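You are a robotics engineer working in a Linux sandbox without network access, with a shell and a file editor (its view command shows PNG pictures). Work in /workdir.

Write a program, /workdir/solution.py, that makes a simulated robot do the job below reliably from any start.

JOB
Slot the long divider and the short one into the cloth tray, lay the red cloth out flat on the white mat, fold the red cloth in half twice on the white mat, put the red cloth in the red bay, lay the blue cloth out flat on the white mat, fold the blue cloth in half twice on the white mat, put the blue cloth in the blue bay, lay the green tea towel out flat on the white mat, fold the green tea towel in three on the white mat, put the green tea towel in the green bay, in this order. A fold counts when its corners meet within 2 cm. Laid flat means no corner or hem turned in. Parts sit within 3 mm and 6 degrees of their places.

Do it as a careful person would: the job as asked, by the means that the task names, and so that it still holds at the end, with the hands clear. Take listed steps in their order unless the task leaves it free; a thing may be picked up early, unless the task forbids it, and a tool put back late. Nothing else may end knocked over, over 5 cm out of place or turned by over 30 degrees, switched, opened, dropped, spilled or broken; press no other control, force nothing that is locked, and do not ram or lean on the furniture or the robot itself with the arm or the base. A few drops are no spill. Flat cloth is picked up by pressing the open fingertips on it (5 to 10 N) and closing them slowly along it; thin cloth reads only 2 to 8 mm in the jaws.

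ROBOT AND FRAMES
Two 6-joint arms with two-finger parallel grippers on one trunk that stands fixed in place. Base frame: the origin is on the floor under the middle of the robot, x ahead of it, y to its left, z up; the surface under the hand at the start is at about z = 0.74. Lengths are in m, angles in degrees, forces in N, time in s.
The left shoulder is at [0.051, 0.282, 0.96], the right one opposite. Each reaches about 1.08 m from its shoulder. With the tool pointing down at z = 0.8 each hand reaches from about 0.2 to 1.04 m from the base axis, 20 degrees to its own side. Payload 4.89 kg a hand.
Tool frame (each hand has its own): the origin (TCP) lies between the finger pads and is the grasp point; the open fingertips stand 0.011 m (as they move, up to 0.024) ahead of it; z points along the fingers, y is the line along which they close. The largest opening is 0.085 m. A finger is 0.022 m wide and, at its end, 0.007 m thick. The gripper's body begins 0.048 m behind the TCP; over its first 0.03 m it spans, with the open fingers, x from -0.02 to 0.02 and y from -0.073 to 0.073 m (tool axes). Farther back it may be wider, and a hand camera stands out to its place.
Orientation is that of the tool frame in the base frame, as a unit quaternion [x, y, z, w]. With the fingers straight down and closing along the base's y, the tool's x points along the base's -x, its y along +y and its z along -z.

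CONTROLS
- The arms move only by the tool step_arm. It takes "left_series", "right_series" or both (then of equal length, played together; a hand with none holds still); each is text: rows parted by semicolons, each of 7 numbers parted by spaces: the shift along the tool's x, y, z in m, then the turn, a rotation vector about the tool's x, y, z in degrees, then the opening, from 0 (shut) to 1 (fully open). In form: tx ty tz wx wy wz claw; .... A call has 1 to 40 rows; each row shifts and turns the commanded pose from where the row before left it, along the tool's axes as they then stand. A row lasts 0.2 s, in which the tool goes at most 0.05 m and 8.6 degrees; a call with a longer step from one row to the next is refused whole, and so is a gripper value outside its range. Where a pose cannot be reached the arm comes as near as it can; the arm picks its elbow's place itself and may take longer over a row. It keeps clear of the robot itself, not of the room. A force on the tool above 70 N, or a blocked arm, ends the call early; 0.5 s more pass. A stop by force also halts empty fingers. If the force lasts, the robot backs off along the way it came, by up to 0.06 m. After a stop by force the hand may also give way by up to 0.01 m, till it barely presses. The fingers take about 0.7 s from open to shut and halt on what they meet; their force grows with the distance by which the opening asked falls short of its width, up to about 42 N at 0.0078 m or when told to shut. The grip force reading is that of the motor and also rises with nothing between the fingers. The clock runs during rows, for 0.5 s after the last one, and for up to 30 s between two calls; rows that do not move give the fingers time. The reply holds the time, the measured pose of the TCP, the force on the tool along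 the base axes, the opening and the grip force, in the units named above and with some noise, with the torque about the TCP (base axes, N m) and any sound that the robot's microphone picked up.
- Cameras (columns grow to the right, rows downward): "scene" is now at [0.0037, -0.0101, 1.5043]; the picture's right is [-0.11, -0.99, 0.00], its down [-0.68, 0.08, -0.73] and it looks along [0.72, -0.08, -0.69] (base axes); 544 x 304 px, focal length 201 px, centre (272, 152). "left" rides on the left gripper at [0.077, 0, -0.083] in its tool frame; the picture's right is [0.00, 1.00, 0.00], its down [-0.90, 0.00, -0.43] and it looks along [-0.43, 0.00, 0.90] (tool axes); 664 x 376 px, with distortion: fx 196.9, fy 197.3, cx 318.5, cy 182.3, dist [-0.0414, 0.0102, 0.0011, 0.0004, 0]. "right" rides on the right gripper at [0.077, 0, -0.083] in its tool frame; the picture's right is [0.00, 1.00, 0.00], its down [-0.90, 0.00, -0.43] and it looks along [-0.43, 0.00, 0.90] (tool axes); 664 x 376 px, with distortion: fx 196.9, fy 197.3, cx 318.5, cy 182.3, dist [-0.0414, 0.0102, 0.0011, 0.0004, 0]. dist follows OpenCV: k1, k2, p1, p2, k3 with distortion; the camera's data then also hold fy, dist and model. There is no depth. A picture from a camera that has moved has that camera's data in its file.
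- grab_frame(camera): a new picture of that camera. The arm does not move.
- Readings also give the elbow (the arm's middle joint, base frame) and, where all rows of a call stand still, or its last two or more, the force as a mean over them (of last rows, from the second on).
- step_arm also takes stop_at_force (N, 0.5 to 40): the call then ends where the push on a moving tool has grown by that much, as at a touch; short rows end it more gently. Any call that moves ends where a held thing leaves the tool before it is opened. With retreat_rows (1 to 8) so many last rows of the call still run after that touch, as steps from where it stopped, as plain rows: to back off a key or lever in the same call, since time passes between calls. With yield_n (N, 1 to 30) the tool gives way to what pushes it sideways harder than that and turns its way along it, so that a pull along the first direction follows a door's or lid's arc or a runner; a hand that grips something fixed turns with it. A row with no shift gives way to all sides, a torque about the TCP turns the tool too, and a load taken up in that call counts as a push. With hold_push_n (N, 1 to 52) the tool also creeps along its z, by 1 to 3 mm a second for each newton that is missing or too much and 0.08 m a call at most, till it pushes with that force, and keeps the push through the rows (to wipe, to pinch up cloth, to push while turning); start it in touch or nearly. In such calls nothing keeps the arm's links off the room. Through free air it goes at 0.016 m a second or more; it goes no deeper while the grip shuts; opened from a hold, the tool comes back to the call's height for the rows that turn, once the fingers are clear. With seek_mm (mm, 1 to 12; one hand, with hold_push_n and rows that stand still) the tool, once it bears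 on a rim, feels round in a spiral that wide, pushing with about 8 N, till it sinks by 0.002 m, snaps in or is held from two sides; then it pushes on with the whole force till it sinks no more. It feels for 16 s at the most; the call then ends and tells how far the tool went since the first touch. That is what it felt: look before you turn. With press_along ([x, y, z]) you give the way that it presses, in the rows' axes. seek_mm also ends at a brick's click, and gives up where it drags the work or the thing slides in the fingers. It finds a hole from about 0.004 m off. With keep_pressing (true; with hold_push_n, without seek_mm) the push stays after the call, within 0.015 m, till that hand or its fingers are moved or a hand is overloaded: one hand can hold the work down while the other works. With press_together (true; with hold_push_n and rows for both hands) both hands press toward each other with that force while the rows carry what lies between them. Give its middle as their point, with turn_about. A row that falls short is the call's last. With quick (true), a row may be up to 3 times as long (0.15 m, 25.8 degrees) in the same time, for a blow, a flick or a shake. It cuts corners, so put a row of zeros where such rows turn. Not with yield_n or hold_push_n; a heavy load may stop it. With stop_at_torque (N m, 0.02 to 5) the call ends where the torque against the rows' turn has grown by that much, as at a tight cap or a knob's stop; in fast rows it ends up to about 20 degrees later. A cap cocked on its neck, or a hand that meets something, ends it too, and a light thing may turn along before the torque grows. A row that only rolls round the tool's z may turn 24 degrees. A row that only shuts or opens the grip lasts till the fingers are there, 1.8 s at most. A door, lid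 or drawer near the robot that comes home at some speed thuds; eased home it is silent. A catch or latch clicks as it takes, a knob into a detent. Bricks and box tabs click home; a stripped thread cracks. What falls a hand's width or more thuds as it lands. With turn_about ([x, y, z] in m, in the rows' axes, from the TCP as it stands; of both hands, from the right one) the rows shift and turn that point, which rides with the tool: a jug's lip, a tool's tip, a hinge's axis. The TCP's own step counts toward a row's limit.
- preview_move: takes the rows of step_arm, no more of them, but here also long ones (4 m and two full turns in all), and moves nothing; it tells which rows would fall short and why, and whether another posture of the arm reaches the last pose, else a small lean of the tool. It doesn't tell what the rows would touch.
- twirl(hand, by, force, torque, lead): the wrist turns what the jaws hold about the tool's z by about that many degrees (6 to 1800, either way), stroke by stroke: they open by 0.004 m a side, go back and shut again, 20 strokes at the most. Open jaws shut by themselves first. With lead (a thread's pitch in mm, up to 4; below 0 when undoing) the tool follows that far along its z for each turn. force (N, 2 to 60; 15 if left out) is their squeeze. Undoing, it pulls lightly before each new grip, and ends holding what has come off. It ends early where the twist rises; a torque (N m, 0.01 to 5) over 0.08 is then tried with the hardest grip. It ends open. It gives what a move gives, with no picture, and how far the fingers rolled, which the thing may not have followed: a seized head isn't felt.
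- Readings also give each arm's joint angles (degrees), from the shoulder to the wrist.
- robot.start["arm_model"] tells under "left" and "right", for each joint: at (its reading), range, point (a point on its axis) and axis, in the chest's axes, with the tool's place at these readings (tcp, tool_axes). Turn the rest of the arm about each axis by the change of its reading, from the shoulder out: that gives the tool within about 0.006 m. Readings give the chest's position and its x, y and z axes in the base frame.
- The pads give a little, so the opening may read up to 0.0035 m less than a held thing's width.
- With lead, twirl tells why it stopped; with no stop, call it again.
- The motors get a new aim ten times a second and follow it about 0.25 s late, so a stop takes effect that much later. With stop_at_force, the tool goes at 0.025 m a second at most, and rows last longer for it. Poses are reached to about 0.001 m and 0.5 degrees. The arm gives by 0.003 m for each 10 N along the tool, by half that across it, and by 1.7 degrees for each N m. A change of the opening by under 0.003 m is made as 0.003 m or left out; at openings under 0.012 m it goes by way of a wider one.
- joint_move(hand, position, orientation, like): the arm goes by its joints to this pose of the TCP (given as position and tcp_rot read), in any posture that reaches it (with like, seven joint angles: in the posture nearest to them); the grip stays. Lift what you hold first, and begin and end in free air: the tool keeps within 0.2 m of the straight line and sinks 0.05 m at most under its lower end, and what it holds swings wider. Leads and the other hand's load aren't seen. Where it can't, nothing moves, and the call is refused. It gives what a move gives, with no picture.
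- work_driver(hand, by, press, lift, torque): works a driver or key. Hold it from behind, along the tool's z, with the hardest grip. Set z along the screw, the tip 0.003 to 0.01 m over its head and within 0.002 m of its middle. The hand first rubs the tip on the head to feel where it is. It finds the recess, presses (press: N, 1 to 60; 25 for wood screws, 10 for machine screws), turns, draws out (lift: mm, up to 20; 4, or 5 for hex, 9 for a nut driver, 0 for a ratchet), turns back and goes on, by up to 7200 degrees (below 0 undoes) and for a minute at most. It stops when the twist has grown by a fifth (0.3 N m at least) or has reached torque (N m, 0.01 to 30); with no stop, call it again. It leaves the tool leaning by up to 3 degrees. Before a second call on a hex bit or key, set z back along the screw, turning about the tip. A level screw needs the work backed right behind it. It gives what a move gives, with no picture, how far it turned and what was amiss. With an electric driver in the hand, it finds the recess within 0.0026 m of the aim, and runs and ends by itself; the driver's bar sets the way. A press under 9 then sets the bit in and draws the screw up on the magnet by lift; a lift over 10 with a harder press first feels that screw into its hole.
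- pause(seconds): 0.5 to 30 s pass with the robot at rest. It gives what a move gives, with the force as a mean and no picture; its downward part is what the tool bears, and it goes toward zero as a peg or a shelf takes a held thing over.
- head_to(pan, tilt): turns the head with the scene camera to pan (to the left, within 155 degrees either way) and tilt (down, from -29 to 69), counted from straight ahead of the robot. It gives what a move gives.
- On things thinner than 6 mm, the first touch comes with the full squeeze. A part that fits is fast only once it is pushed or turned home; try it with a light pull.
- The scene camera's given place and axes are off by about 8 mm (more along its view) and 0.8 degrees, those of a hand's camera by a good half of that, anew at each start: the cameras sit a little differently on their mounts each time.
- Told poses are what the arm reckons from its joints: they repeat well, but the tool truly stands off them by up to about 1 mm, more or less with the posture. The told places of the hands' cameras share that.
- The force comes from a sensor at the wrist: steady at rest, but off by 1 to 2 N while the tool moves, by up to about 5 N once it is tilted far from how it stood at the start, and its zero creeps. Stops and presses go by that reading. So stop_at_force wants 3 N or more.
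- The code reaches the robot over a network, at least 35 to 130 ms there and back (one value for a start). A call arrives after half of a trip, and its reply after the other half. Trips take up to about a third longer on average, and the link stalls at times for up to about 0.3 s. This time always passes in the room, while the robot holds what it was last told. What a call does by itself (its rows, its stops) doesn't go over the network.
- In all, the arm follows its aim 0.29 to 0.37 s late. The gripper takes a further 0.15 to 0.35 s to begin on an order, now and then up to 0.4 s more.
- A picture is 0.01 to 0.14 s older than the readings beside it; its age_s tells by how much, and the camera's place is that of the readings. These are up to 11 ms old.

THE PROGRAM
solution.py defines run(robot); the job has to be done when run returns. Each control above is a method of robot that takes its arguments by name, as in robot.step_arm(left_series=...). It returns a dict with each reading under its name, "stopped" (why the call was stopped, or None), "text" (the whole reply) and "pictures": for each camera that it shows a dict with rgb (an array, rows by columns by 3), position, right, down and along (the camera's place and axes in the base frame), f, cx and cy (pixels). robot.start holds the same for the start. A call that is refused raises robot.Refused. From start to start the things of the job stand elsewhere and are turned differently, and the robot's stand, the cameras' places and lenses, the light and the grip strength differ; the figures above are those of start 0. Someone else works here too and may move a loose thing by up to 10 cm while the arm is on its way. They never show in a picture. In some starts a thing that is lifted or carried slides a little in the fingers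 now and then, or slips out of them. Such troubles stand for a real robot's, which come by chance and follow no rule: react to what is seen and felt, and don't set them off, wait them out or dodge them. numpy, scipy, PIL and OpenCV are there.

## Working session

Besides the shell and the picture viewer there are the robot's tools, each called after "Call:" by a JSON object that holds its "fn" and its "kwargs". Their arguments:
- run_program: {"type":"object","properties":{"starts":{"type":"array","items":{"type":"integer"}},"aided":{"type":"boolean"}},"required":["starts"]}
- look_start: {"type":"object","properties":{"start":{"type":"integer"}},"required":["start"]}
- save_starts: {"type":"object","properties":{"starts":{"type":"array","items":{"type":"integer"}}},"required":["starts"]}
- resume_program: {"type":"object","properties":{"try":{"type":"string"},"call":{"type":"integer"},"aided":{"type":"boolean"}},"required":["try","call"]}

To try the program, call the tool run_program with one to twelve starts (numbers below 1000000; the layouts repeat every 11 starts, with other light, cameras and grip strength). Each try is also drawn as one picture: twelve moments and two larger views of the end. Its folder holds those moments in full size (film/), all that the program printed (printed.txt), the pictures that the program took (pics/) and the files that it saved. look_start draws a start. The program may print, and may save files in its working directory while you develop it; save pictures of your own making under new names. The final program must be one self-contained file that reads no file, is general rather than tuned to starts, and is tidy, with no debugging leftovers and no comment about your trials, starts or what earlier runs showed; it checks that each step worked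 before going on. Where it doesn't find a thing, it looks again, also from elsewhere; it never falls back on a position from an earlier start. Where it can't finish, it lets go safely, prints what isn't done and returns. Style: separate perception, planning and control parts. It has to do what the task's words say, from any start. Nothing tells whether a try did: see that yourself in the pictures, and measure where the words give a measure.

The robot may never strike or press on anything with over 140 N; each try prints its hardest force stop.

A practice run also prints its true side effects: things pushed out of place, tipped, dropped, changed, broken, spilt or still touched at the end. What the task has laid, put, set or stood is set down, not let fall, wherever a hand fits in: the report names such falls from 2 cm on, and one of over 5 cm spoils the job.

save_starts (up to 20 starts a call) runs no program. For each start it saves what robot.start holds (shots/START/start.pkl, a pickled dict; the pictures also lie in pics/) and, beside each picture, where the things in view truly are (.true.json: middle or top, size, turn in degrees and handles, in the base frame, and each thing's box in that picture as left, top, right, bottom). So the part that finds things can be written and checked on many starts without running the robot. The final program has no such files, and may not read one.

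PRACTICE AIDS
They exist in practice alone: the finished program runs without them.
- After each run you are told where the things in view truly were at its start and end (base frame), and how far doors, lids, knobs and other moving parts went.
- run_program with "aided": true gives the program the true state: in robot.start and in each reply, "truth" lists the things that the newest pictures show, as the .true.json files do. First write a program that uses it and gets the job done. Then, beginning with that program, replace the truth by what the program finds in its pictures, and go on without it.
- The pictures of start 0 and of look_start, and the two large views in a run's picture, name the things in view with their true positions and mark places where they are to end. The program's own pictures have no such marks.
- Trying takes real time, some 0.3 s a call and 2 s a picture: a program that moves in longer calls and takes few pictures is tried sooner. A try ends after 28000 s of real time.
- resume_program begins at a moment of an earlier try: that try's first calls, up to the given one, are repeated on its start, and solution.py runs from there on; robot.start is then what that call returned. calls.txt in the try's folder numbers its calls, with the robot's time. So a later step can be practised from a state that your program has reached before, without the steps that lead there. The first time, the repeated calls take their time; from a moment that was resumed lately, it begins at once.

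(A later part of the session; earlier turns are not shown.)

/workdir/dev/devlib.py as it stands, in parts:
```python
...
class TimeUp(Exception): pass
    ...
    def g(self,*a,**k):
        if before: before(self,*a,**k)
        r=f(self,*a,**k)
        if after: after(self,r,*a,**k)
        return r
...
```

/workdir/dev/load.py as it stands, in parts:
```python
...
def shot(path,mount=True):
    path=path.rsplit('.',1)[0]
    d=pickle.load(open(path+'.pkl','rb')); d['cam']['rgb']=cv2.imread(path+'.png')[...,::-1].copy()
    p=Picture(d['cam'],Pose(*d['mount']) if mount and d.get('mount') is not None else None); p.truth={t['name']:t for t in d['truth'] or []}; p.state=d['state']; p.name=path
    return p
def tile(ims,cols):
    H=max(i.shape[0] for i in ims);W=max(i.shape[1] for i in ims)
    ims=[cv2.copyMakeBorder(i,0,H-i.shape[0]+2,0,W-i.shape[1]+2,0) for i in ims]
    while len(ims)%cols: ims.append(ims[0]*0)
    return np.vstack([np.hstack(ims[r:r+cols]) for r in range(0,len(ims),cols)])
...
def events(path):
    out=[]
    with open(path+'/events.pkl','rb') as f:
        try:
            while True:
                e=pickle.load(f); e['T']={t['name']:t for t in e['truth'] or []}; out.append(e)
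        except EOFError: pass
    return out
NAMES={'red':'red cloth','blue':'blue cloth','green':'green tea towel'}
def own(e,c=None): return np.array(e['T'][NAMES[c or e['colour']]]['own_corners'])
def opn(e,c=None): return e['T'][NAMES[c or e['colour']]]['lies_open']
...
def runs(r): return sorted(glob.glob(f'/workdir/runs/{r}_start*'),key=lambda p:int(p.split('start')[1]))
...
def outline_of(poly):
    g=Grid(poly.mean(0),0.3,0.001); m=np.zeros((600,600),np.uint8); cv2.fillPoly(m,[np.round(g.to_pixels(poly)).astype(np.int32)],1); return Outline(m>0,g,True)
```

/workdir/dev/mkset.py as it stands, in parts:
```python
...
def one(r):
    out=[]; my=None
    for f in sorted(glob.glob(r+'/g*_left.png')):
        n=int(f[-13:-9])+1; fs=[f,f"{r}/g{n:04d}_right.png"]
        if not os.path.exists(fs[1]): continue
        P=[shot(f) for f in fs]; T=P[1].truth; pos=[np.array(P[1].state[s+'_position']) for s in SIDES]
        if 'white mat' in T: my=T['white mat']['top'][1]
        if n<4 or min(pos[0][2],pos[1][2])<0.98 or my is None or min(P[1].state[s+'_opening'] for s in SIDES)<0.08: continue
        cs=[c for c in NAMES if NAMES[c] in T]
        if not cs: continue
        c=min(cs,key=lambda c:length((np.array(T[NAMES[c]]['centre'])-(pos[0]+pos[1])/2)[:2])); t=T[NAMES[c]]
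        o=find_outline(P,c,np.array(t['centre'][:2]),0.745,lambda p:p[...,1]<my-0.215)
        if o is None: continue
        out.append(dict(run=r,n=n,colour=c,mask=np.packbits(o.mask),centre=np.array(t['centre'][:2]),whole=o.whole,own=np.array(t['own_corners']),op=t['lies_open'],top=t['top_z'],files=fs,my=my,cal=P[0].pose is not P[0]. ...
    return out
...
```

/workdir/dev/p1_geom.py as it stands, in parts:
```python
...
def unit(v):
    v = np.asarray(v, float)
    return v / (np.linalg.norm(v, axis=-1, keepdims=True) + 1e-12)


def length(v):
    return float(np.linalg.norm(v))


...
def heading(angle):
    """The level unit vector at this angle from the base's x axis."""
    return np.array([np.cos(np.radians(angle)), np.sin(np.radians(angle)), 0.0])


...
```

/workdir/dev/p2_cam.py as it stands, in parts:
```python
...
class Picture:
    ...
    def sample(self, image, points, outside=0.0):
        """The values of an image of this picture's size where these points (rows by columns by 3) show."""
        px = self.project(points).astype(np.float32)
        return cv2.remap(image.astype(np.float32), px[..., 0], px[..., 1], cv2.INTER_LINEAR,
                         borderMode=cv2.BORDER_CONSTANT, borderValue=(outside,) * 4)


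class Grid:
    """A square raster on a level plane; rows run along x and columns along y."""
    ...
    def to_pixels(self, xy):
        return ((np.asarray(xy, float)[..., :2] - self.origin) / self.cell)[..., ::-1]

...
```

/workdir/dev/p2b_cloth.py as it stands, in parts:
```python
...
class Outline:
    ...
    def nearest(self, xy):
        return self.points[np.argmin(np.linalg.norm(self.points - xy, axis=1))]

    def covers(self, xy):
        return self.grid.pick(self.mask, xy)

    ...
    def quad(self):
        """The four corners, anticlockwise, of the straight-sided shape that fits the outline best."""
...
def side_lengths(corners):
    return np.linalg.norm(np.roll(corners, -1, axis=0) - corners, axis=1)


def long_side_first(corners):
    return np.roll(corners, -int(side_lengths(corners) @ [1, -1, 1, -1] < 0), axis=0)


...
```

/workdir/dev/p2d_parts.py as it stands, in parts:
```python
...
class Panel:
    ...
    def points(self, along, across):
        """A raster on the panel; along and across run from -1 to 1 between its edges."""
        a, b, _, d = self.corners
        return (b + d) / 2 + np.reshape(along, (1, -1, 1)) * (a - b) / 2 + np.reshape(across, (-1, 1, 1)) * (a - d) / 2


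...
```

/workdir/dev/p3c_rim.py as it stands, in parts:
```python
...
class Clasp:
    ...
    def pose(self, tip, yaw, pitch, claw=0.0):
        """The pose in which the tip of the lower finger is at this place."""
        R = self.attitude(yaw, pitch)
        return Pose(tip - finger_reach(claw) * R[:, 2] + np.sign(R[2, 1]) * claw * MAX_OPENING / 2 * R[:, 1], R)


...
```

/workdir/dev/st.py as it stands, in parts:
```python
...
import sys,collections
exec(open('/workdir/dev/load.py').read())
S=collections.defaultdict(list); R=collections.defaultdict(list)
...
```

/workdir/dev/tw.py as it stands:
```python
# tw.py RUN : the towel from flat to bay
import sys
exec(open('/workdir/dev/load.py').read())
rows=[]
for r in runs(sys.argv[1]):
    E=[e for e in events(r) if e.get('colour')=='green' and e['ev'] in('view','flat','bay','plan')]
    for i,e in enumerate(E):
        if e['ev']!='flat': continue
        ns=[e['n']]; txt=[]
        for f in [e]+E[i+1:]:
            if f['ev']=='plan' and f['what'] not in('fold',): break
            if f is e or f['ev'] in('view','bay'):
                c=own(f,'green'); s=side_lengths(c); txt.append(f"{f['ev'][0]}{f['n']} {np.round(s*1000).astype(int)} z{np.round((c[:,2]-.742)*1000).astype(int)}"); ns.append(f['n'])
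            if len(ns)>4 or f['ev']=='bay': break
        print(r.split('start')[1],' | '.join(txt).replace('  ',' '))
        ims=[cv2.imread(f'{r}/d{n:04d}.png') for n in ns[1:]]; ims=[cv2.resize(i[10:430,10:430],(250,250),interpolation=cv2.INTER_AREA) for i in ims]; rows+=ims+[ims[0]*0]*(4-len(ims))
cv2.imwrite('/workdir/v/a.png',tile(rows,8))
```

View /workdir/v/a.png

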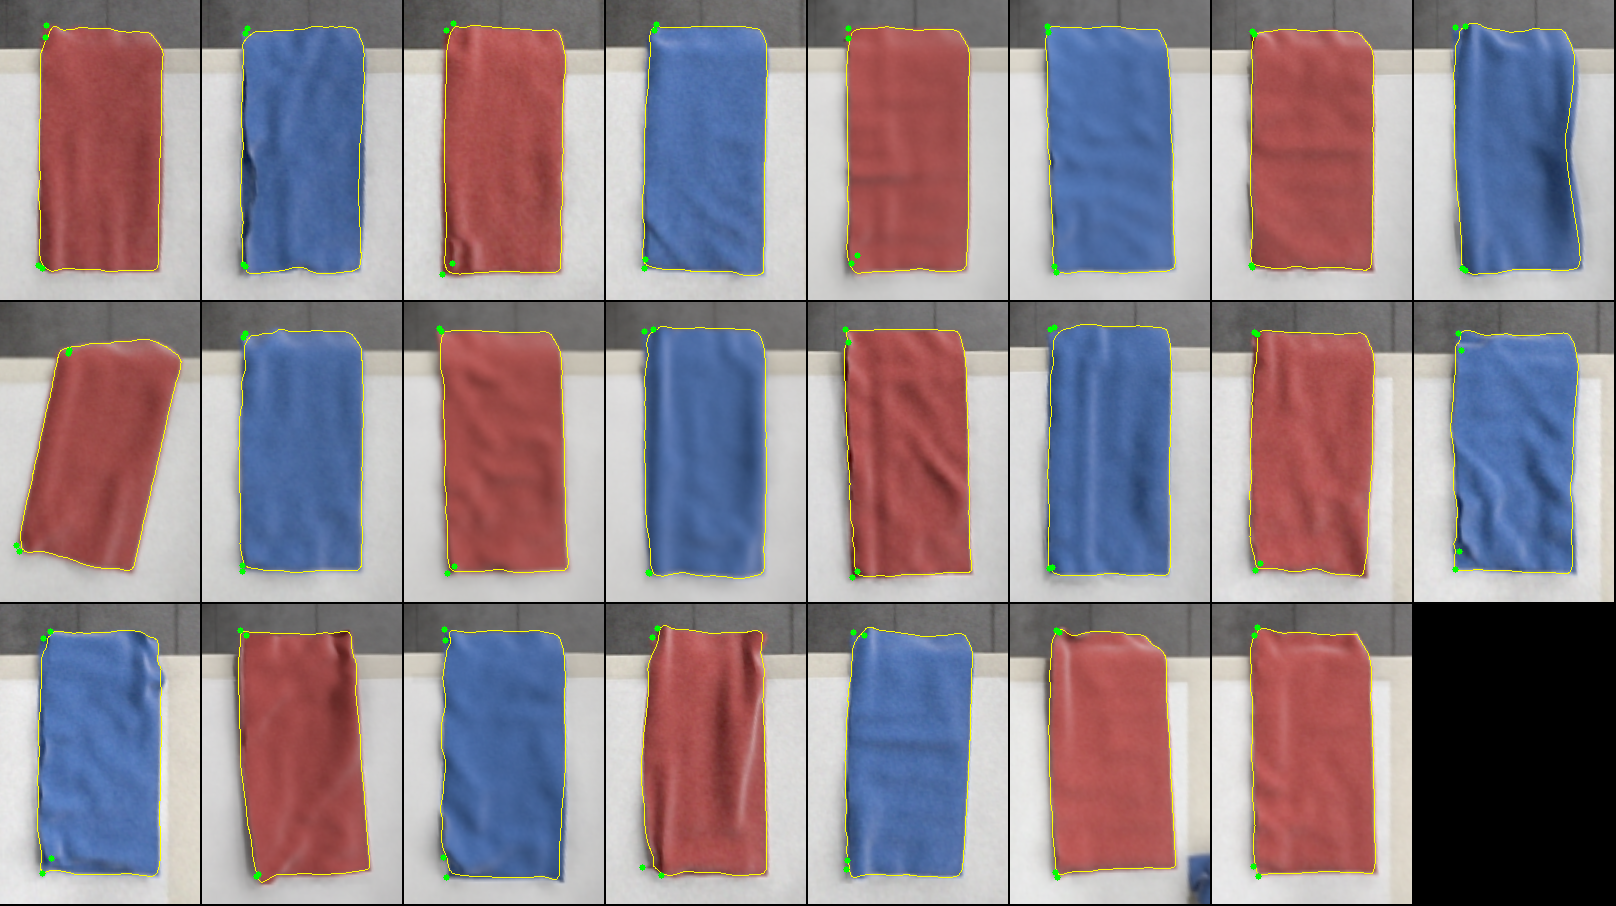

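```bash
cd /workdir; cat > /tmp/t23.py <<'E'
exec(open('/workdir/dev/load.py').read())
ims=[]
for r in runs('038'):
    for e in events(r):
        if e['ev']!='flat' or e['colour']=='green': continue
        n=e['n']; p=shot(f'{r}/g{n:04d}_right.png'); c=own(e); g=Grid(c[:,:2].mean(0),0.14,0.00085)
        im=p.sample(p.rgb,g.points(0.744)); im=(255*(np.clip(im,0,255)/255)**0.75).astype(np.uint8)[...,::-1].copy()
        for q in c:
            d=q-p.pose.p; w=p.pose.p+d*(0.744-p.pose.p[2])/d[2]; cv2.circle(im,tuple(int(v) for v in g.to_pixels(w[:2])),2,(0,255,255),-1)
        cv2.putText(im,f"{r.split('start')[1]}:{n} {opn(e)}",(100,160),0,0.5,(255,255,255),1); ims.append(im)
cv2.imwrite('/workdir/v/a.png',tile(ims,6))
E
python3 /tmp/t23.py
```

```text
(no output)
```

View /workdir/v/a.png

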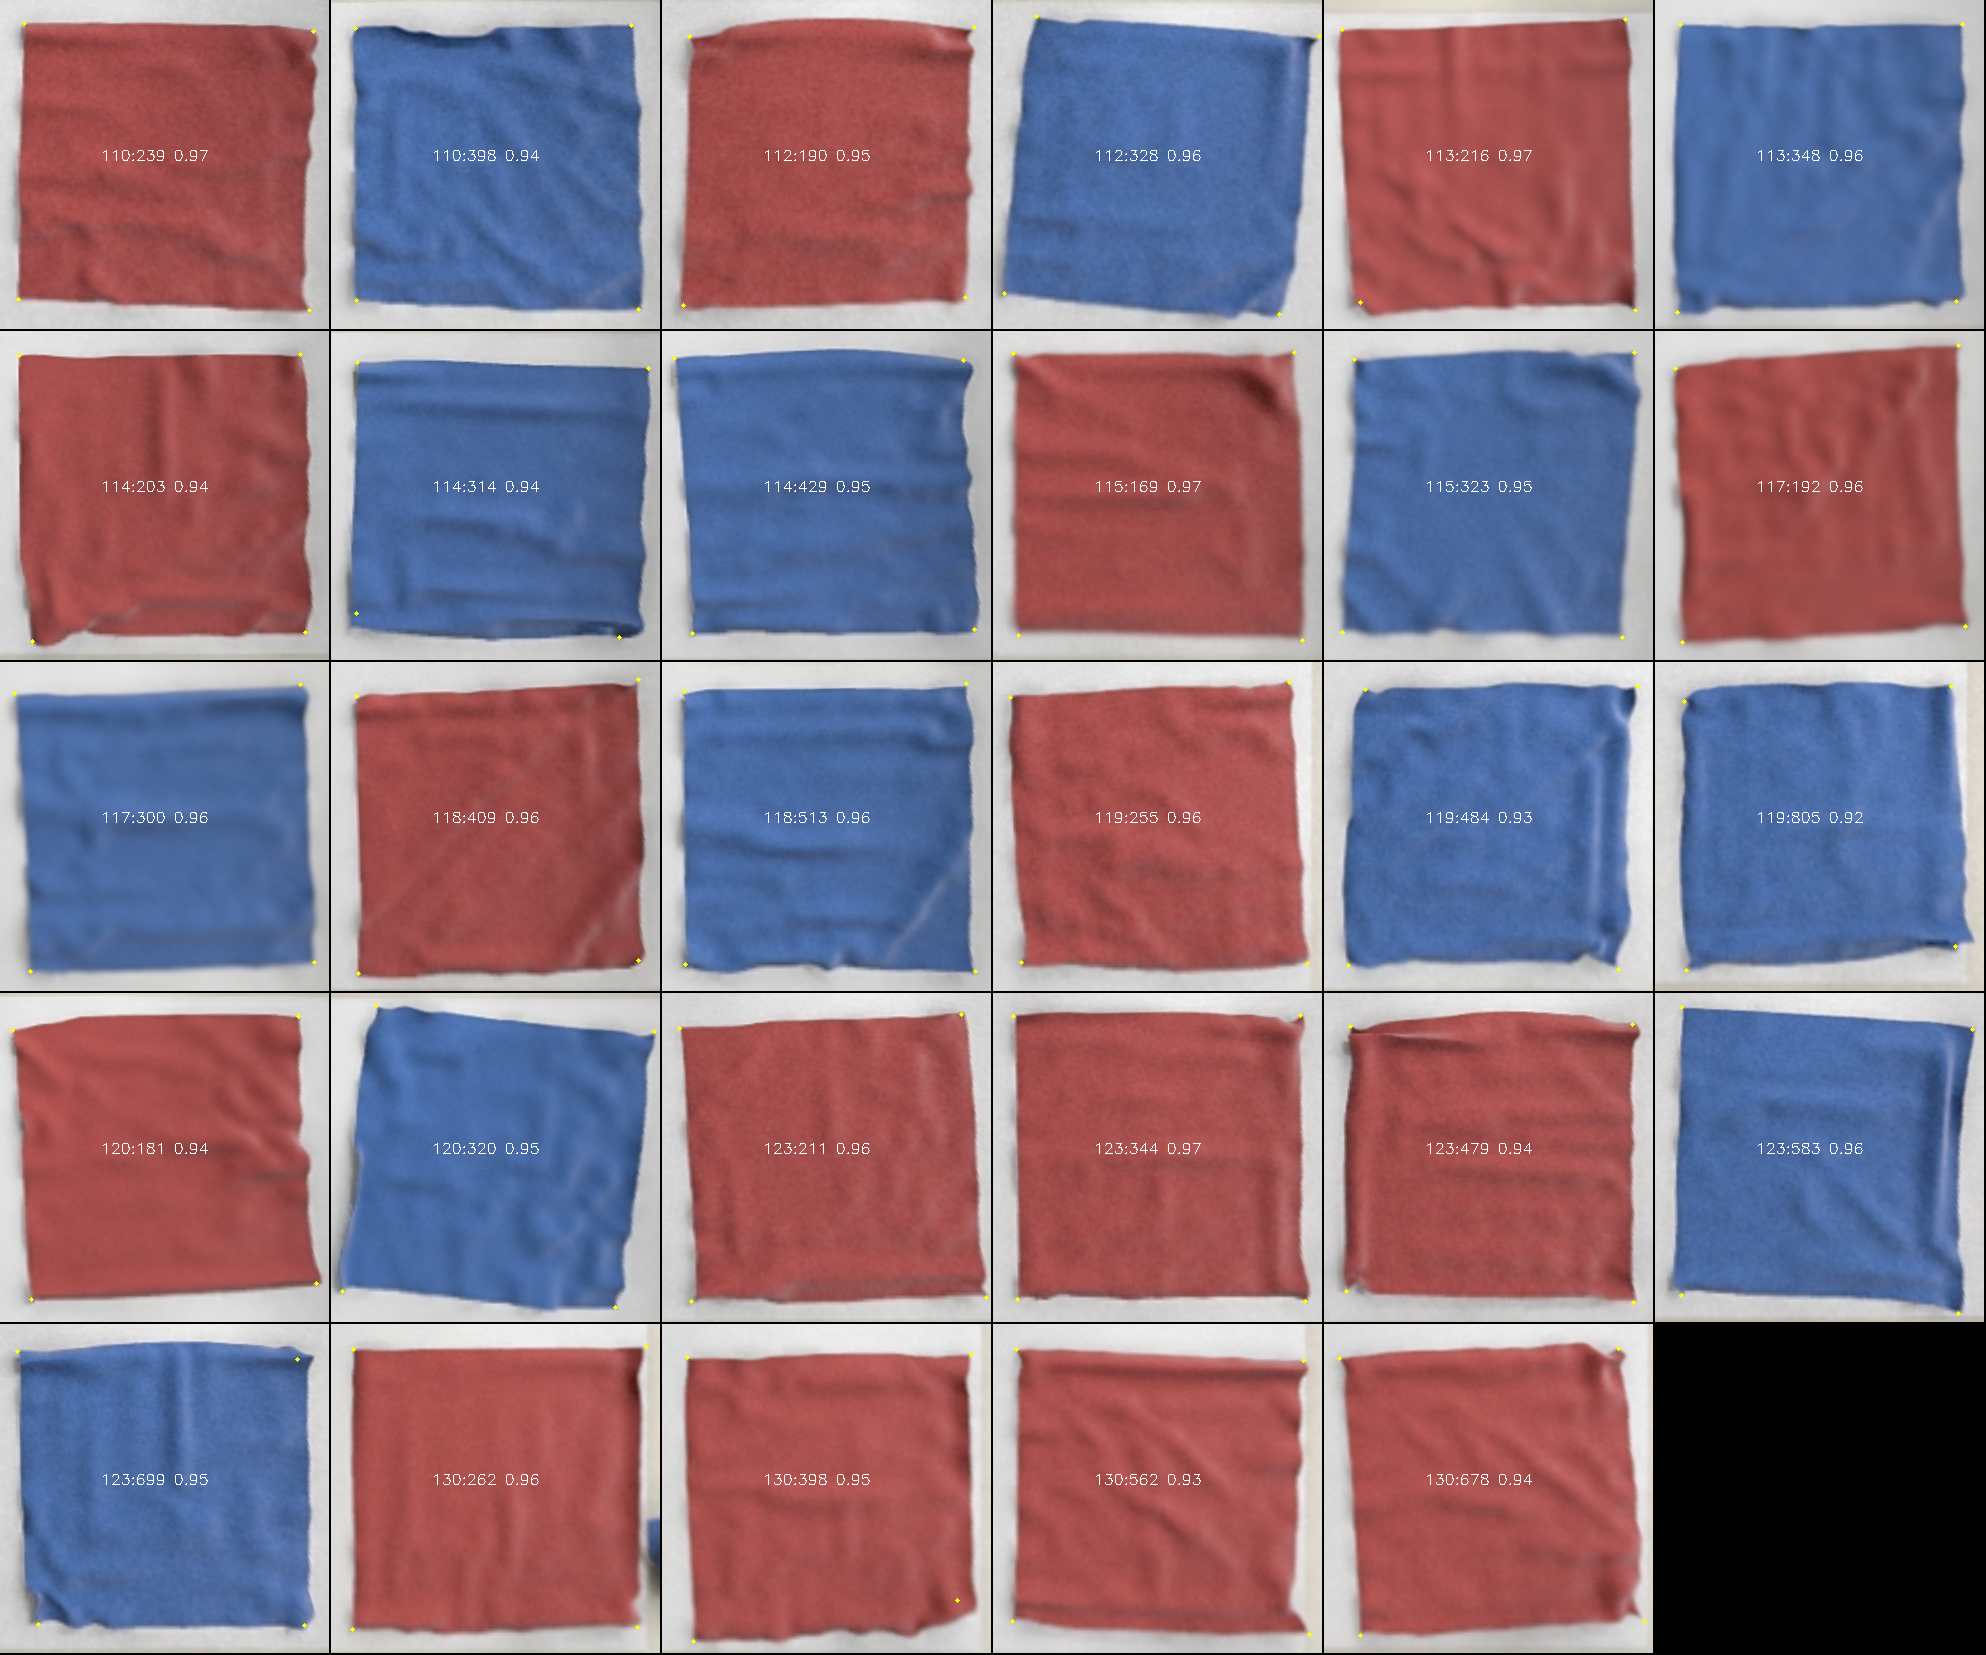

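```bash
cd /workdir; python3 dev/tw.py 038 >/dev/null; for r in runs/038_start*; do grep -E "RES L2 green|BAY green" $r/log.txt | sed "s|^|${r: -3} |" | cut -c1-170; done
```

```text
110   RES L2 green 560 max2 106 max3 107  [4 10 z18] [32 6 z8] [-1 8 z6] [18 -2 z1] box [259, 113]
110   RES L2 green 775 max2 0 max3 0  [10 4 z14] [8 7 z14] [10 -2 z11] [28 5 z8] box [251, 123]
110   BAY green True at [-5, 1] box [255, 125] -5 area 1.04 true [229, 120, 210, 111] z [14, 13, 15, 10] top 39 tray err [-1, -1]
112   RES L2 green 458 max2 102 max3 102  [-3 15 z1] [40 13 z9] [8 9 z13] [26 21 z25] box [263, 119]
112   RES L2 green 599 max2 101 max3 101  [5 6 z1] [29 20 z10] [13 -2 z1] [-0 9 z9] box [251, 117]
112   BAY green True at [1, -3] box [251, 114] -1 area 0.97 true [224, 83, 239, 105] z [3, 8, 7, 17] top 24 tray err [0, -1]
113   RES L2 green 552 max2 93 max3 93  [15 16 z1] [16 13 z1] [13 10 z8] [12 8 z14] box [258, 116]
113   RES L2 green 772 max2 110 max3 110  [23 2 z3] [6 22 z1] [16 9 z16] [1 6 z9] box [255, 115]
113   BAY green True at [4, 0] box [261, 129] 3 area 1.09 true [237, 94, 234, 68] z [6, 3, 15, 3] top 27 tray err [0, -1]
115   RES L2 green 432 max2 91 max3 94  [1 13 z4] [23 11 z9] [5 16 z6] [27 16 z26] box [261, 116]
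115   RES L2 green 550 max2 95 max3 99  [14 6 z2] [10 -2 z12] [16 -4 z1] [6 21 z29] box [250, 122]
115   BAY green True at [-4, -5] box [254, 128] -6 area 1.01 true [213, 130, 229, 99] z [3, 15, 4, 27] top 40 tray err [1, -1]
117   RES L2 green 510 max2 102 max3 102  [4 10 z17] [19 7 z12] [13 7 z10] [4 6 z9] box [252, 116]
117   BAY green True at [6, -2] box [258, 120] 0 area 1.04 true [233, 94, 218, 81] z [16, 11, 8, 3] top 32 tray err [1, 0]
118   RES L2 green 731 max2 75 max3 75  [5 25 z1] [13 -4 z1] [11 4 z14] [20 17 z9] box [251, 116]
118   BAY green True at [-3, 4] box [257, 115] -3 area 0.97 true [220, 119, 233, 76] z [12, 3, 14, 9] top 30 tray err [1, -1]
119   RES L2 green 1069 max2 0 max3 0  [12 5 z16] [15 5 z15] [-0 1 z2] [12 12 z15] box [343, 239]
120   RES L2 green 474 max2 104 max3 104  [3 7 z6] [9 -0 z1] [-3 15 z8] [15 4 z14] box [252, 115]
120   BAY green True at [10, -4] box [255, 121] 2 area 1.03 true [234, 105, 244, 102] z [7, 3, 13, 19] top 22 tray err [0, 0]
123   RES L2 green 836 max2 0 max3 0  [4 -3 z1] [15 4 z14] [3 1 z9] [17 2 z18] box [253, 115]
123   BAY green True at [-2, -4] box [255, 123] -1 area 1.06 true [237, 103, 235, 120] z [3, 10, 10, 23] top 23 tray err [0, 1]
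```

View /workdir/v/a.png

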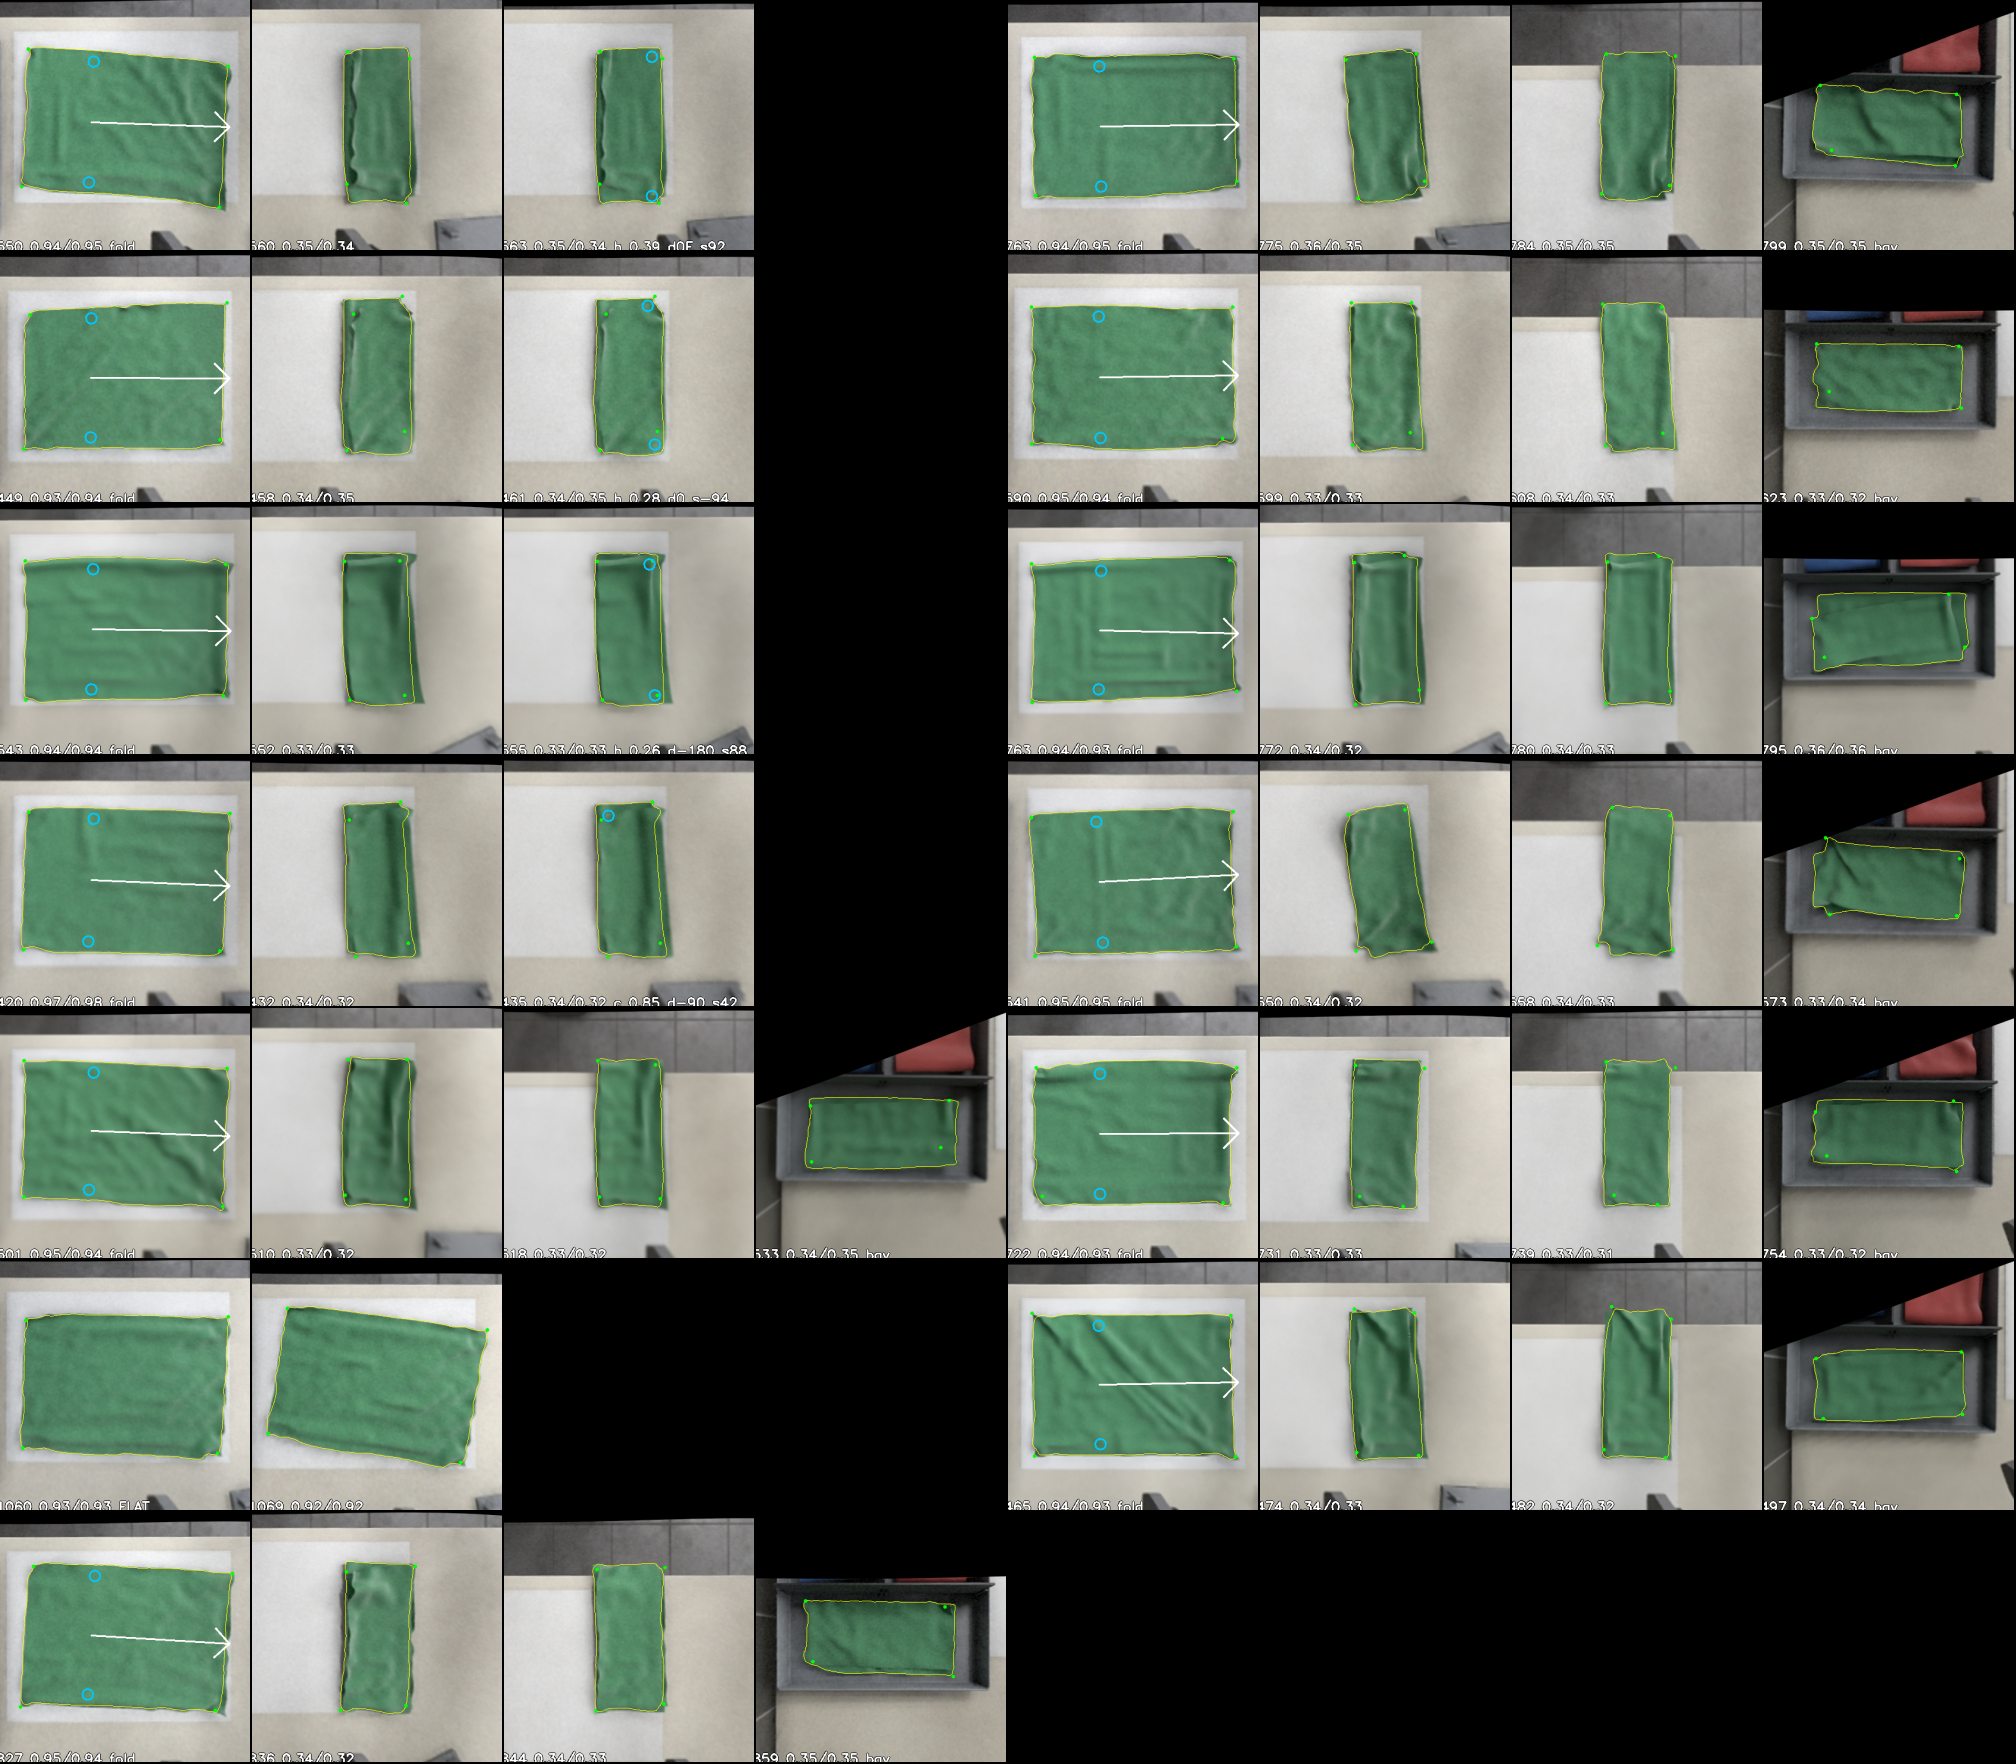

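```bash
cd /workdir; cat > /tmp/t24.py <<'E'
exec(open('/workdir/dev/load.py').read())
from collections import defaultdict
def insets(e):
    c=own(e); size=(0.34,0.24) if e['colour']=='green' else (0.24,0.24)
    o=outline_of(e['points']); q=o.quad(); return c,q,np.array([np.linalg.norm(q-p[:2],axis=1).min() for p in c]),c[:,2]-.742
S=defaultdict(list); T=defaultdict(list)
for r in runs('038'):
    E=[e for e in events(r) if e['ev'] in('view','plan')]
    for a,p,b in zip(E,E[1:],E[2:]):
        if p['ev']!='plan' or a['ev']!='view' or b['ev']!='view' or b['area']<0.8: continue
        c,q,d,z=insets(b); kind='towel' if b['colour']=='green' else 'sq'
        if p['what']=='lift' and p['kind']=='hem':
            k=np.argsort(c[:,:2]@heading(p['draw'])[:2]); key=(kind,'strip' if abs(p['draw'])<35 else 'side',p['var'].get('rel'))
            S[key].append((d[k[2]],d[k[3]],d[k[0]],d[k[1]],z[k[2]],z[k[3]],z[k[0]],z[k[1]]))
        elif p['what'] in('comb','overhang','shift') and a['area']>0.8:
            c0,q0,d0,z0=insets(a); k=int(np.argmax(d0)); T[p['what'],p.get('press'),'up' if z0[k]>0.0045 else 'under'].append((d0[k],d[k],d.max()))
for k,v in sorted(S.items()):
    v=np.array(v)*1000; print(k,len(v),'held>12: %.2f trail>12: %.2f all ok %.2f'%((v[:,:2]>12).mean(),(v[:,2:4]>12).mean(),(v[:,:4].max(1)<12).mean()),'held bad z',np.round(v[:,4:6][v[:,:2]>12]).astype(int).tolist()[:25],'trail bad z',np.round(v[:,6:8][v[:,2:4]>12]).astype(int).tolist()[:25])
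for k,v in sorted(T.items(),key=str):
    v=np.array(v)*1000; m=v[:,0]>14; print(k,m.sum(),'fixed %.2f'%(v[m,1]<11).mean(),' '.join(f'{a:.0f}>{b:.0f}' for a,b,_ in v[m])[:400])
E
python3 /tmp/t24.py
```

```text
('sq', 'side', 'plain') 4 held>12: 0.12 trail>12: 0.38 all ok 0.50 held bad z [13] trail bad z [17, 7, -1]
('sq', 'side', 'unpinch') 10 held>12: 0.25 trail>12: 0.25 all ok 0.30 held bad z [1, 3, 1, 1, 3] trail bad z [1, 1, 11, 13, 14]
('sq', 'strip', 'plain') 15 held>12: 0.33 trail>12: 0.00 all ok 0.47 held bad z [2, 1, 1, 11, 1, 1, 1, 8, 1, 30] trail bad z []
('sq', 'strip', 'unpinch') 20 held>12: 0.40 trail>12: 0.07 all ok 0.35 held bad z [1, 5, 7, 1, 3, 1, 2, 2, 1, 1, 11, 8, 11, 4, 10, 9] trail bad z [1, 9, 12]
('towel', 'side', 'plain') 6 held>12: 0.50 trail>12: 0.58 all ok 0.00 held bad z [4, 3, 26, 14, 1, 14] trail bad z [14, 22, 18, 12, 23, -1, 14]
('towel', 'side', 'unpinch') 3 held>12: 0.33 trail>12: 0.17 all ok 0.33 held bad z [-1, 1] trail bad z [1]
('towel', 'strip', 'plain') 21 held>12: 0.50 trail>12: 0.26 all ok 0.19 held bad z [15, 5, 22, 16, 10, 11, 31, 17, 17, 23, 1, -1, 3, 10, 14, 12, 2, 1, 1, 13, 18] trail bad z [20, 10, 25, 1, 17, 16, 16, 11, 13, 13, 15]
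('towel', 'strip', 'unpinch') 9 held>12: 0.44 trail>12: 0.28 all ok 0.11 held bad z [21, 6, 7, 14, 11, 1, 17, 4] trail bad z [2, 2, 1, 17, 18]
('comb', -3.0, 'under') 8 fixed 0.25 51>16 28>29 15>4 19>7 39>33 17>18 20>19 26>22
('comb', -3.0, 'up') 21 fixed 0.38 24>23 46>6 31>31 31>12 27>29 29>23 27>19 36>23 32>11 16>5 25>6 19>16 15>15 43>5 24>7 22>6 21>22 20>18 16>14 22>6 68>2
('comb', 1.5, 'under') 19 fixed 0.11 46>48 51>51 44>44 26>17 36>26 17>17 53>59 29>3 40>42 42>43 15>7 33>16 16>17 15>11 92>102 15>12 36>32 17>18 22>21
('comb', 1.5, 'up') 12 fixed 0.25 49>46 15>15 15>14 18>17 17>19 39>43 17>18 15>15 16>11 15>10 17>10 19>17
('overhang', None, 'under') 16 fixed 0.56 51>46 44>54 40>3 36>2 29>16 17>13 19>8 59>3 43>17 25>4 33>33 23>7 18>10 46>10 102>3 18>26
('overhang', None, 'up') 12 fixed 0.25 25>7 59>13 15>13 34>32 22>40 18>13 14>18 16>14 33>11 15>15 15>9 18>19
('shift', None, 'under') 1 fixed 0.00 48>51
('shift', None, 'up') 2 fixed 0.00 15>15 15>15
```

```bash
cd /workdir; cat > /tmp/t25.py <<'E'
exec(open('/workdir/dev/load.py').read())
from collections import defaultdict
def insets(e):
    c=own(e); o=outline_of(e['points']); q=o.quad(); return c,q,np.array([np.linalg.norm(q-p[:2],axis=1).min() for p in c]),c[:,2]-.742
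S=defaultdict(list)
for r in sum((runs(x) for x in sys.argv[1:]),[]):
    E=[e for e in events(r) if e['ev'] in('view','plan')]
    for a,p,b in zip(E,E[1:],E[2:]):
        if p['ev']!='plan' or a['ev']!='view' or b['ev']!='view' or a['area']<0.7 or p['what']!='lift' or p['kind']!='hem' or 'flip' not in p: continue
        c,q,d,z=insets(b); c0,q0,d0,z0=insets(a); kind='towel' if b['colour']=='green' else 'sq'
        held=[int(np.argmin(np.linalg.norm(c0[:,:2]-x,axis=1))) for x in p['places']]
        for k in range(4):
            if k in held: S['held',kind,p['flip'],abs(p['draw'])<35].append(f'{d0[k]*1000:.0f}z{z0[k]*1000:.0f}>{d[k]*1000:.0f}z{z[k]*1000:.0f}'+('!' if b['area']<0.8 else ''))
            elif d0[k]>0.012: S['trail',kind,p['flip'],abs(p['draw'])<35].append(f'{d0[k]*1000:.0f}z{z0[k]*1000:.0f}>{d[k]*1000:.0f}z{z[k]*1000:.0f}'+('!' if b['area']<0.8 else ''))
for k,v in sorted(S.items()): print(k,len(v),' '.join(v[:60]),'\n')
E
python3 /tmp/t25.py 038
```

```text
('held', 'sq', np.False_, False) 16 28z1>25z1 4z2>1z2 24z1>24z1! 3z1>75z1! 12z10>6z12 15z12>7z3 11z13>8z15 3z1>3z1 1z1>9z1 9z12>9z15 7z9>8z11! 12z4>17z10! 4z7>3z8 11z1>16z1 1z8>6z2 3z1>5z-1 

('held', 'sq', np.False_, True) 34 7z13>34z1 8z11>36z2 40z7>17z3 30z28>6z3 4z1>5z1 2z1>9z1 9z1>10z1 7z5>11z14 11z14>8z1 5z1>3z1 26z-1>23z1 14z9>15z11 7z12>4z4 18z16>16z11 1z3>7z1 9z5>14z4 10z1>4z1 4z4>8z12 8z11>6z15 11z9>10z13 2z14>3z19 4z2>5z1 3z1>8z1 5z1>7z1 6z1>5z1 4z2>1z1 8z1>6z6 4z8>9z11 15z16>15z9 3z1>7z1 25z3>31z1! 7z22>5z10! 6z1>6z7 17z29>10z11 

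('held', 'sq', np.True_, True) 4 4z8>72z2! 18z1>39z10! 7z1>68z8 6z3>6z14 

('held', 'towel', np.False_, False) 12 1z8>3z1 51z3>51z4 14z10>17z26 6z-1>19z3 8z15>6z12 8z16>9z13 12z4>12z1 8z1>8z3 9z1>17z1 2z10>6z11 9z15>33z14 3z2>14z1 

('held', 'towel', np.False_, True) 28 9z8>13z-1! 26z4>32z2! 24z20>25z21 10z7>31z6 23z22>27z22 15z14>8z12 45z18>36z11 6z0>3z2 16z23>11z7 11z12>11z1 2z-1>2z9 2z6>3z3 3z2>3z4 1z-1>13z1 2z1>3z1 8z12>3z15 8z-1>64z-13! 36z14>18z21! 4z2>20z1 3z3>39z1 6z12>36z21! 23z18>49z-26! 8z10>5z17 18z14>13z18 4z16>3z1 11z19>18z4 12z9>6z15 40z-1>5z1 

('held', 'towel', np.True_, True) 16 32z2>2z1 49z12>49z15 6z6>9z8 7z1>14z7 1z16>3z10 3z12>15z1 6z11>15z14 5z11>12z20 3z4>35z10 4z1>36z3 6z9>8z1 30z4>33z11 6z-1>22z17 3z6>10z3 5z4>7z10 1z1>17z13 

('trail', 'sq', np.False_, False) 8 48z1>44z1 54z1>50z10! 14z17>11z18 16z11>15z11 90z1>61z5! 48z15>3z1 57z24>12z13 13z16>10z13 

('trail', 'sq', np.False_, True) 11 17z-1>10z1 79z1>8z1 72z1>2z1 18z4>2z4 13z10>8z7 43z13>11z1 13z13>6z12 14z12>13z12 17z10>8z7 61z5>2z3 29z12>18z9! 

('trail', 'sq', np.True_, True) 3 18z7>4z-1! 38z20>1z1 19z23>4z2 

('trail', 'towel', np.False_, False) 8 23z22>23z22 21z14>15z14 39z16>45z18 14z23>18z23 34z2>3z2 33z11>1z-1 18z1>20z1 17z13>21z14 

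('trail', 'towel', np.False_, True) 15 33z16>49z12! 36z14>19z14! 42z5>26z2 23z10>23z10 17z26>17z25 19z3>8z1 15z15>12z16 14z-1>6z11 18z11>5z11 17z1>4z6 78z1>66z-82! 39z4>98z-1! 22z-1>8z1 31z1>4z1 55z4>3z5 

('trail', 'towel', np.True_, True) 7 13z-1>11z2 19z14>6z1 23z31>5z7 13z7>8z1 13z14>12z12 32z11>34z2 27z-1>20z17 
```

```bash
cd /workdir; cat > /tmp/t26.py <<'E'
exec(open('/workdir/dev/load.py').read())
rows=[]
for r in runs('038'):
    for e in events(r):
        if e['ev']!='view' or e['area']<0.88 or NAMES[e['colour']] not in e['T']: continue
        o=outline_of(e['points']); q=long_side_first(o.quad()); c=own(e); size=np.array((0.345,0.245) if e['colour']=='green' else (0.245,0.245))
        idx=[int(np.argmin(np.linalg.norm(c[:,:2]-p,axis=1))) for p in q]; c=c[idx]
        tl=(np.tile(size,2)-0.005-side_lengths(c[:,:2])); ti=np.linalg.norm(c[:,:2]-q,axis=1)
        cs=[length(p-o.nearest(p)) for p in q]; lack=np.tile(size,2)-side_lengths(q)
        tips=np.array([o.points[np.argmax(o.points@unit(unit(q[k]-q[k-1])+unit(q[k]-q[(k+1)%4])))] for k in range(4)])
        lt=np.tile(size,2)-side_lengths(tips); dg=np.hypot(*size)-np.linalg.norm(tips[:2]-tips[2:],axis=1)
        dent=max(length(m-o.nearest(m))*(not o.covers(m)) for a,b in zip(q,np.roll(q,-1,0)) for m in np.linspace(a,b,25)[2:-2])
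        rows.append((tl.max(),ti.max(),max(cs),lack.max(),lt.max(),dg.max(),dent,(1-e['area'])/10,e['colour']=='green'))
A=np.array(rows)*1000; np.save('/tmp/A.npy',A)
bad=(A[:,0]>17)|(A[:,1]>17); good=(A[:,0]<12)&(A[:,1]<12)
print(len(A),bad.sum(),good.sum())
for k,nm in enumerate('corner lack tiplack diag dent area'.split(),2):
    print(nm,'good pct 25/50/75/90',np.percentile(A[good,k],[25,50,75,90]).round(1),'bad pct 5/10/25/50',np.percentile(A[bad,k],[5,10,25,50]).round(1))
res=[]
for th in itertools.product((8,9,10,12,99),(10,12,14,17,99),(14,16,18,20,99),(12,16,20,99),(6,8,10,99),(5,6,7,99)):
    ok=(A[:,2:8]<th).all(1); res.append(((ok&good).sum()-4*(ok&bad).sum(),(ok&good).sum(),(ok&~good&~bad).sum(),(ok&bad).sum(),th))
for x in sorted(res,key=lambda x:-x[0])[:12]: print(x)
ok=(A[:,2:8]<(12,17,99,99,9,7)).all(1); print('now',(ok&good).sum(),(ok&~good&~bad).sum(),(ok&bad).sum())
E
python3 /tmp/t26.py
```

```text
202 125 34
corner good pct 25/50/75/90 [ 5.9  8.   9.2 10.5] bad pct 5/10/25/50 [ 6.5  7.3  8.5 11.1]
lack good pct 25/50/75/90 [ 9.  11.2 14.3 19.1] bad pct 5/10/25/50 [12.7 14.  17.6 20.5]
tiplack good pct 25/50/75/90 [16.2 18.  20.9 22.7] bad pct 5/10/25/50 [21.3 23.1 25.6 29.8]
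diag good pct 25/50/75/90 [19.6 23.6 28.1 30.5] bad pct 5/10/25/50 [23.6 24.7 27.3 33. ]
dent good pct 25/50/75/90 [3.5 4.2 5.4 5.8] bad pct 5/10/25/50 [2.7 3.6 4.7 6.2]
area good pct 25/50/75/90 [4.  5.1 6.7 7.3] bad pct 5/10/25/50 [5.2 6.  7.1 8.6]
(np.int64(22), np.int64(22), np.int64(10), np.int64(0), (99, 17, 20, 99, 8, 99))
(np.int64(22), np.int64(22), np.int64(11), np.int64(0), (99, 17, 20, 99, 10, 99))
(np.int64(22), np.int64(22), np.int64(11), np.int64(0), (99, 17, 20, 99, 99, 99))
(np.int64(21), np.int64(21), np.int64(6), np.int64(0), (12, 12, 99, 99, 8, 99))
(np.int64(21), np.int64(21), np.int64(8), np.int64(0), (12, 12, 99, 99, 10, 99))
(np.int64(21), np.int64(21), np.int64(8), np.int64(0), (12, 12, 99, 99, 99, 99))
(np.int64(21), np.int64(21), np.int64(10), np.int64(0), (12, 17, 20, 99, 8, 99))
(np.int64(21), np.int64(21), np.int64(11), np.int64(0), (12, 17, 20, 99, 10, 99))
(np.int64(21), np.int64(21), np.int64(11), np.int64(0), (12, 17, 20, 99, 99, 99))
(np.int64(21), np.int64(21), np.int64(5), np.int64(0), (99, 14, 20, 99, 8, 99))
(np.int64(21), np.int64(21), np.int64(6), np.int64(0), (99, 14, 20, 99, 10, 99))
(np.int64(21), np.int64(21), np.int64(6), np.int64(0), (99, 14, 20, 99, 99, 99))
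now 24 15 5
```

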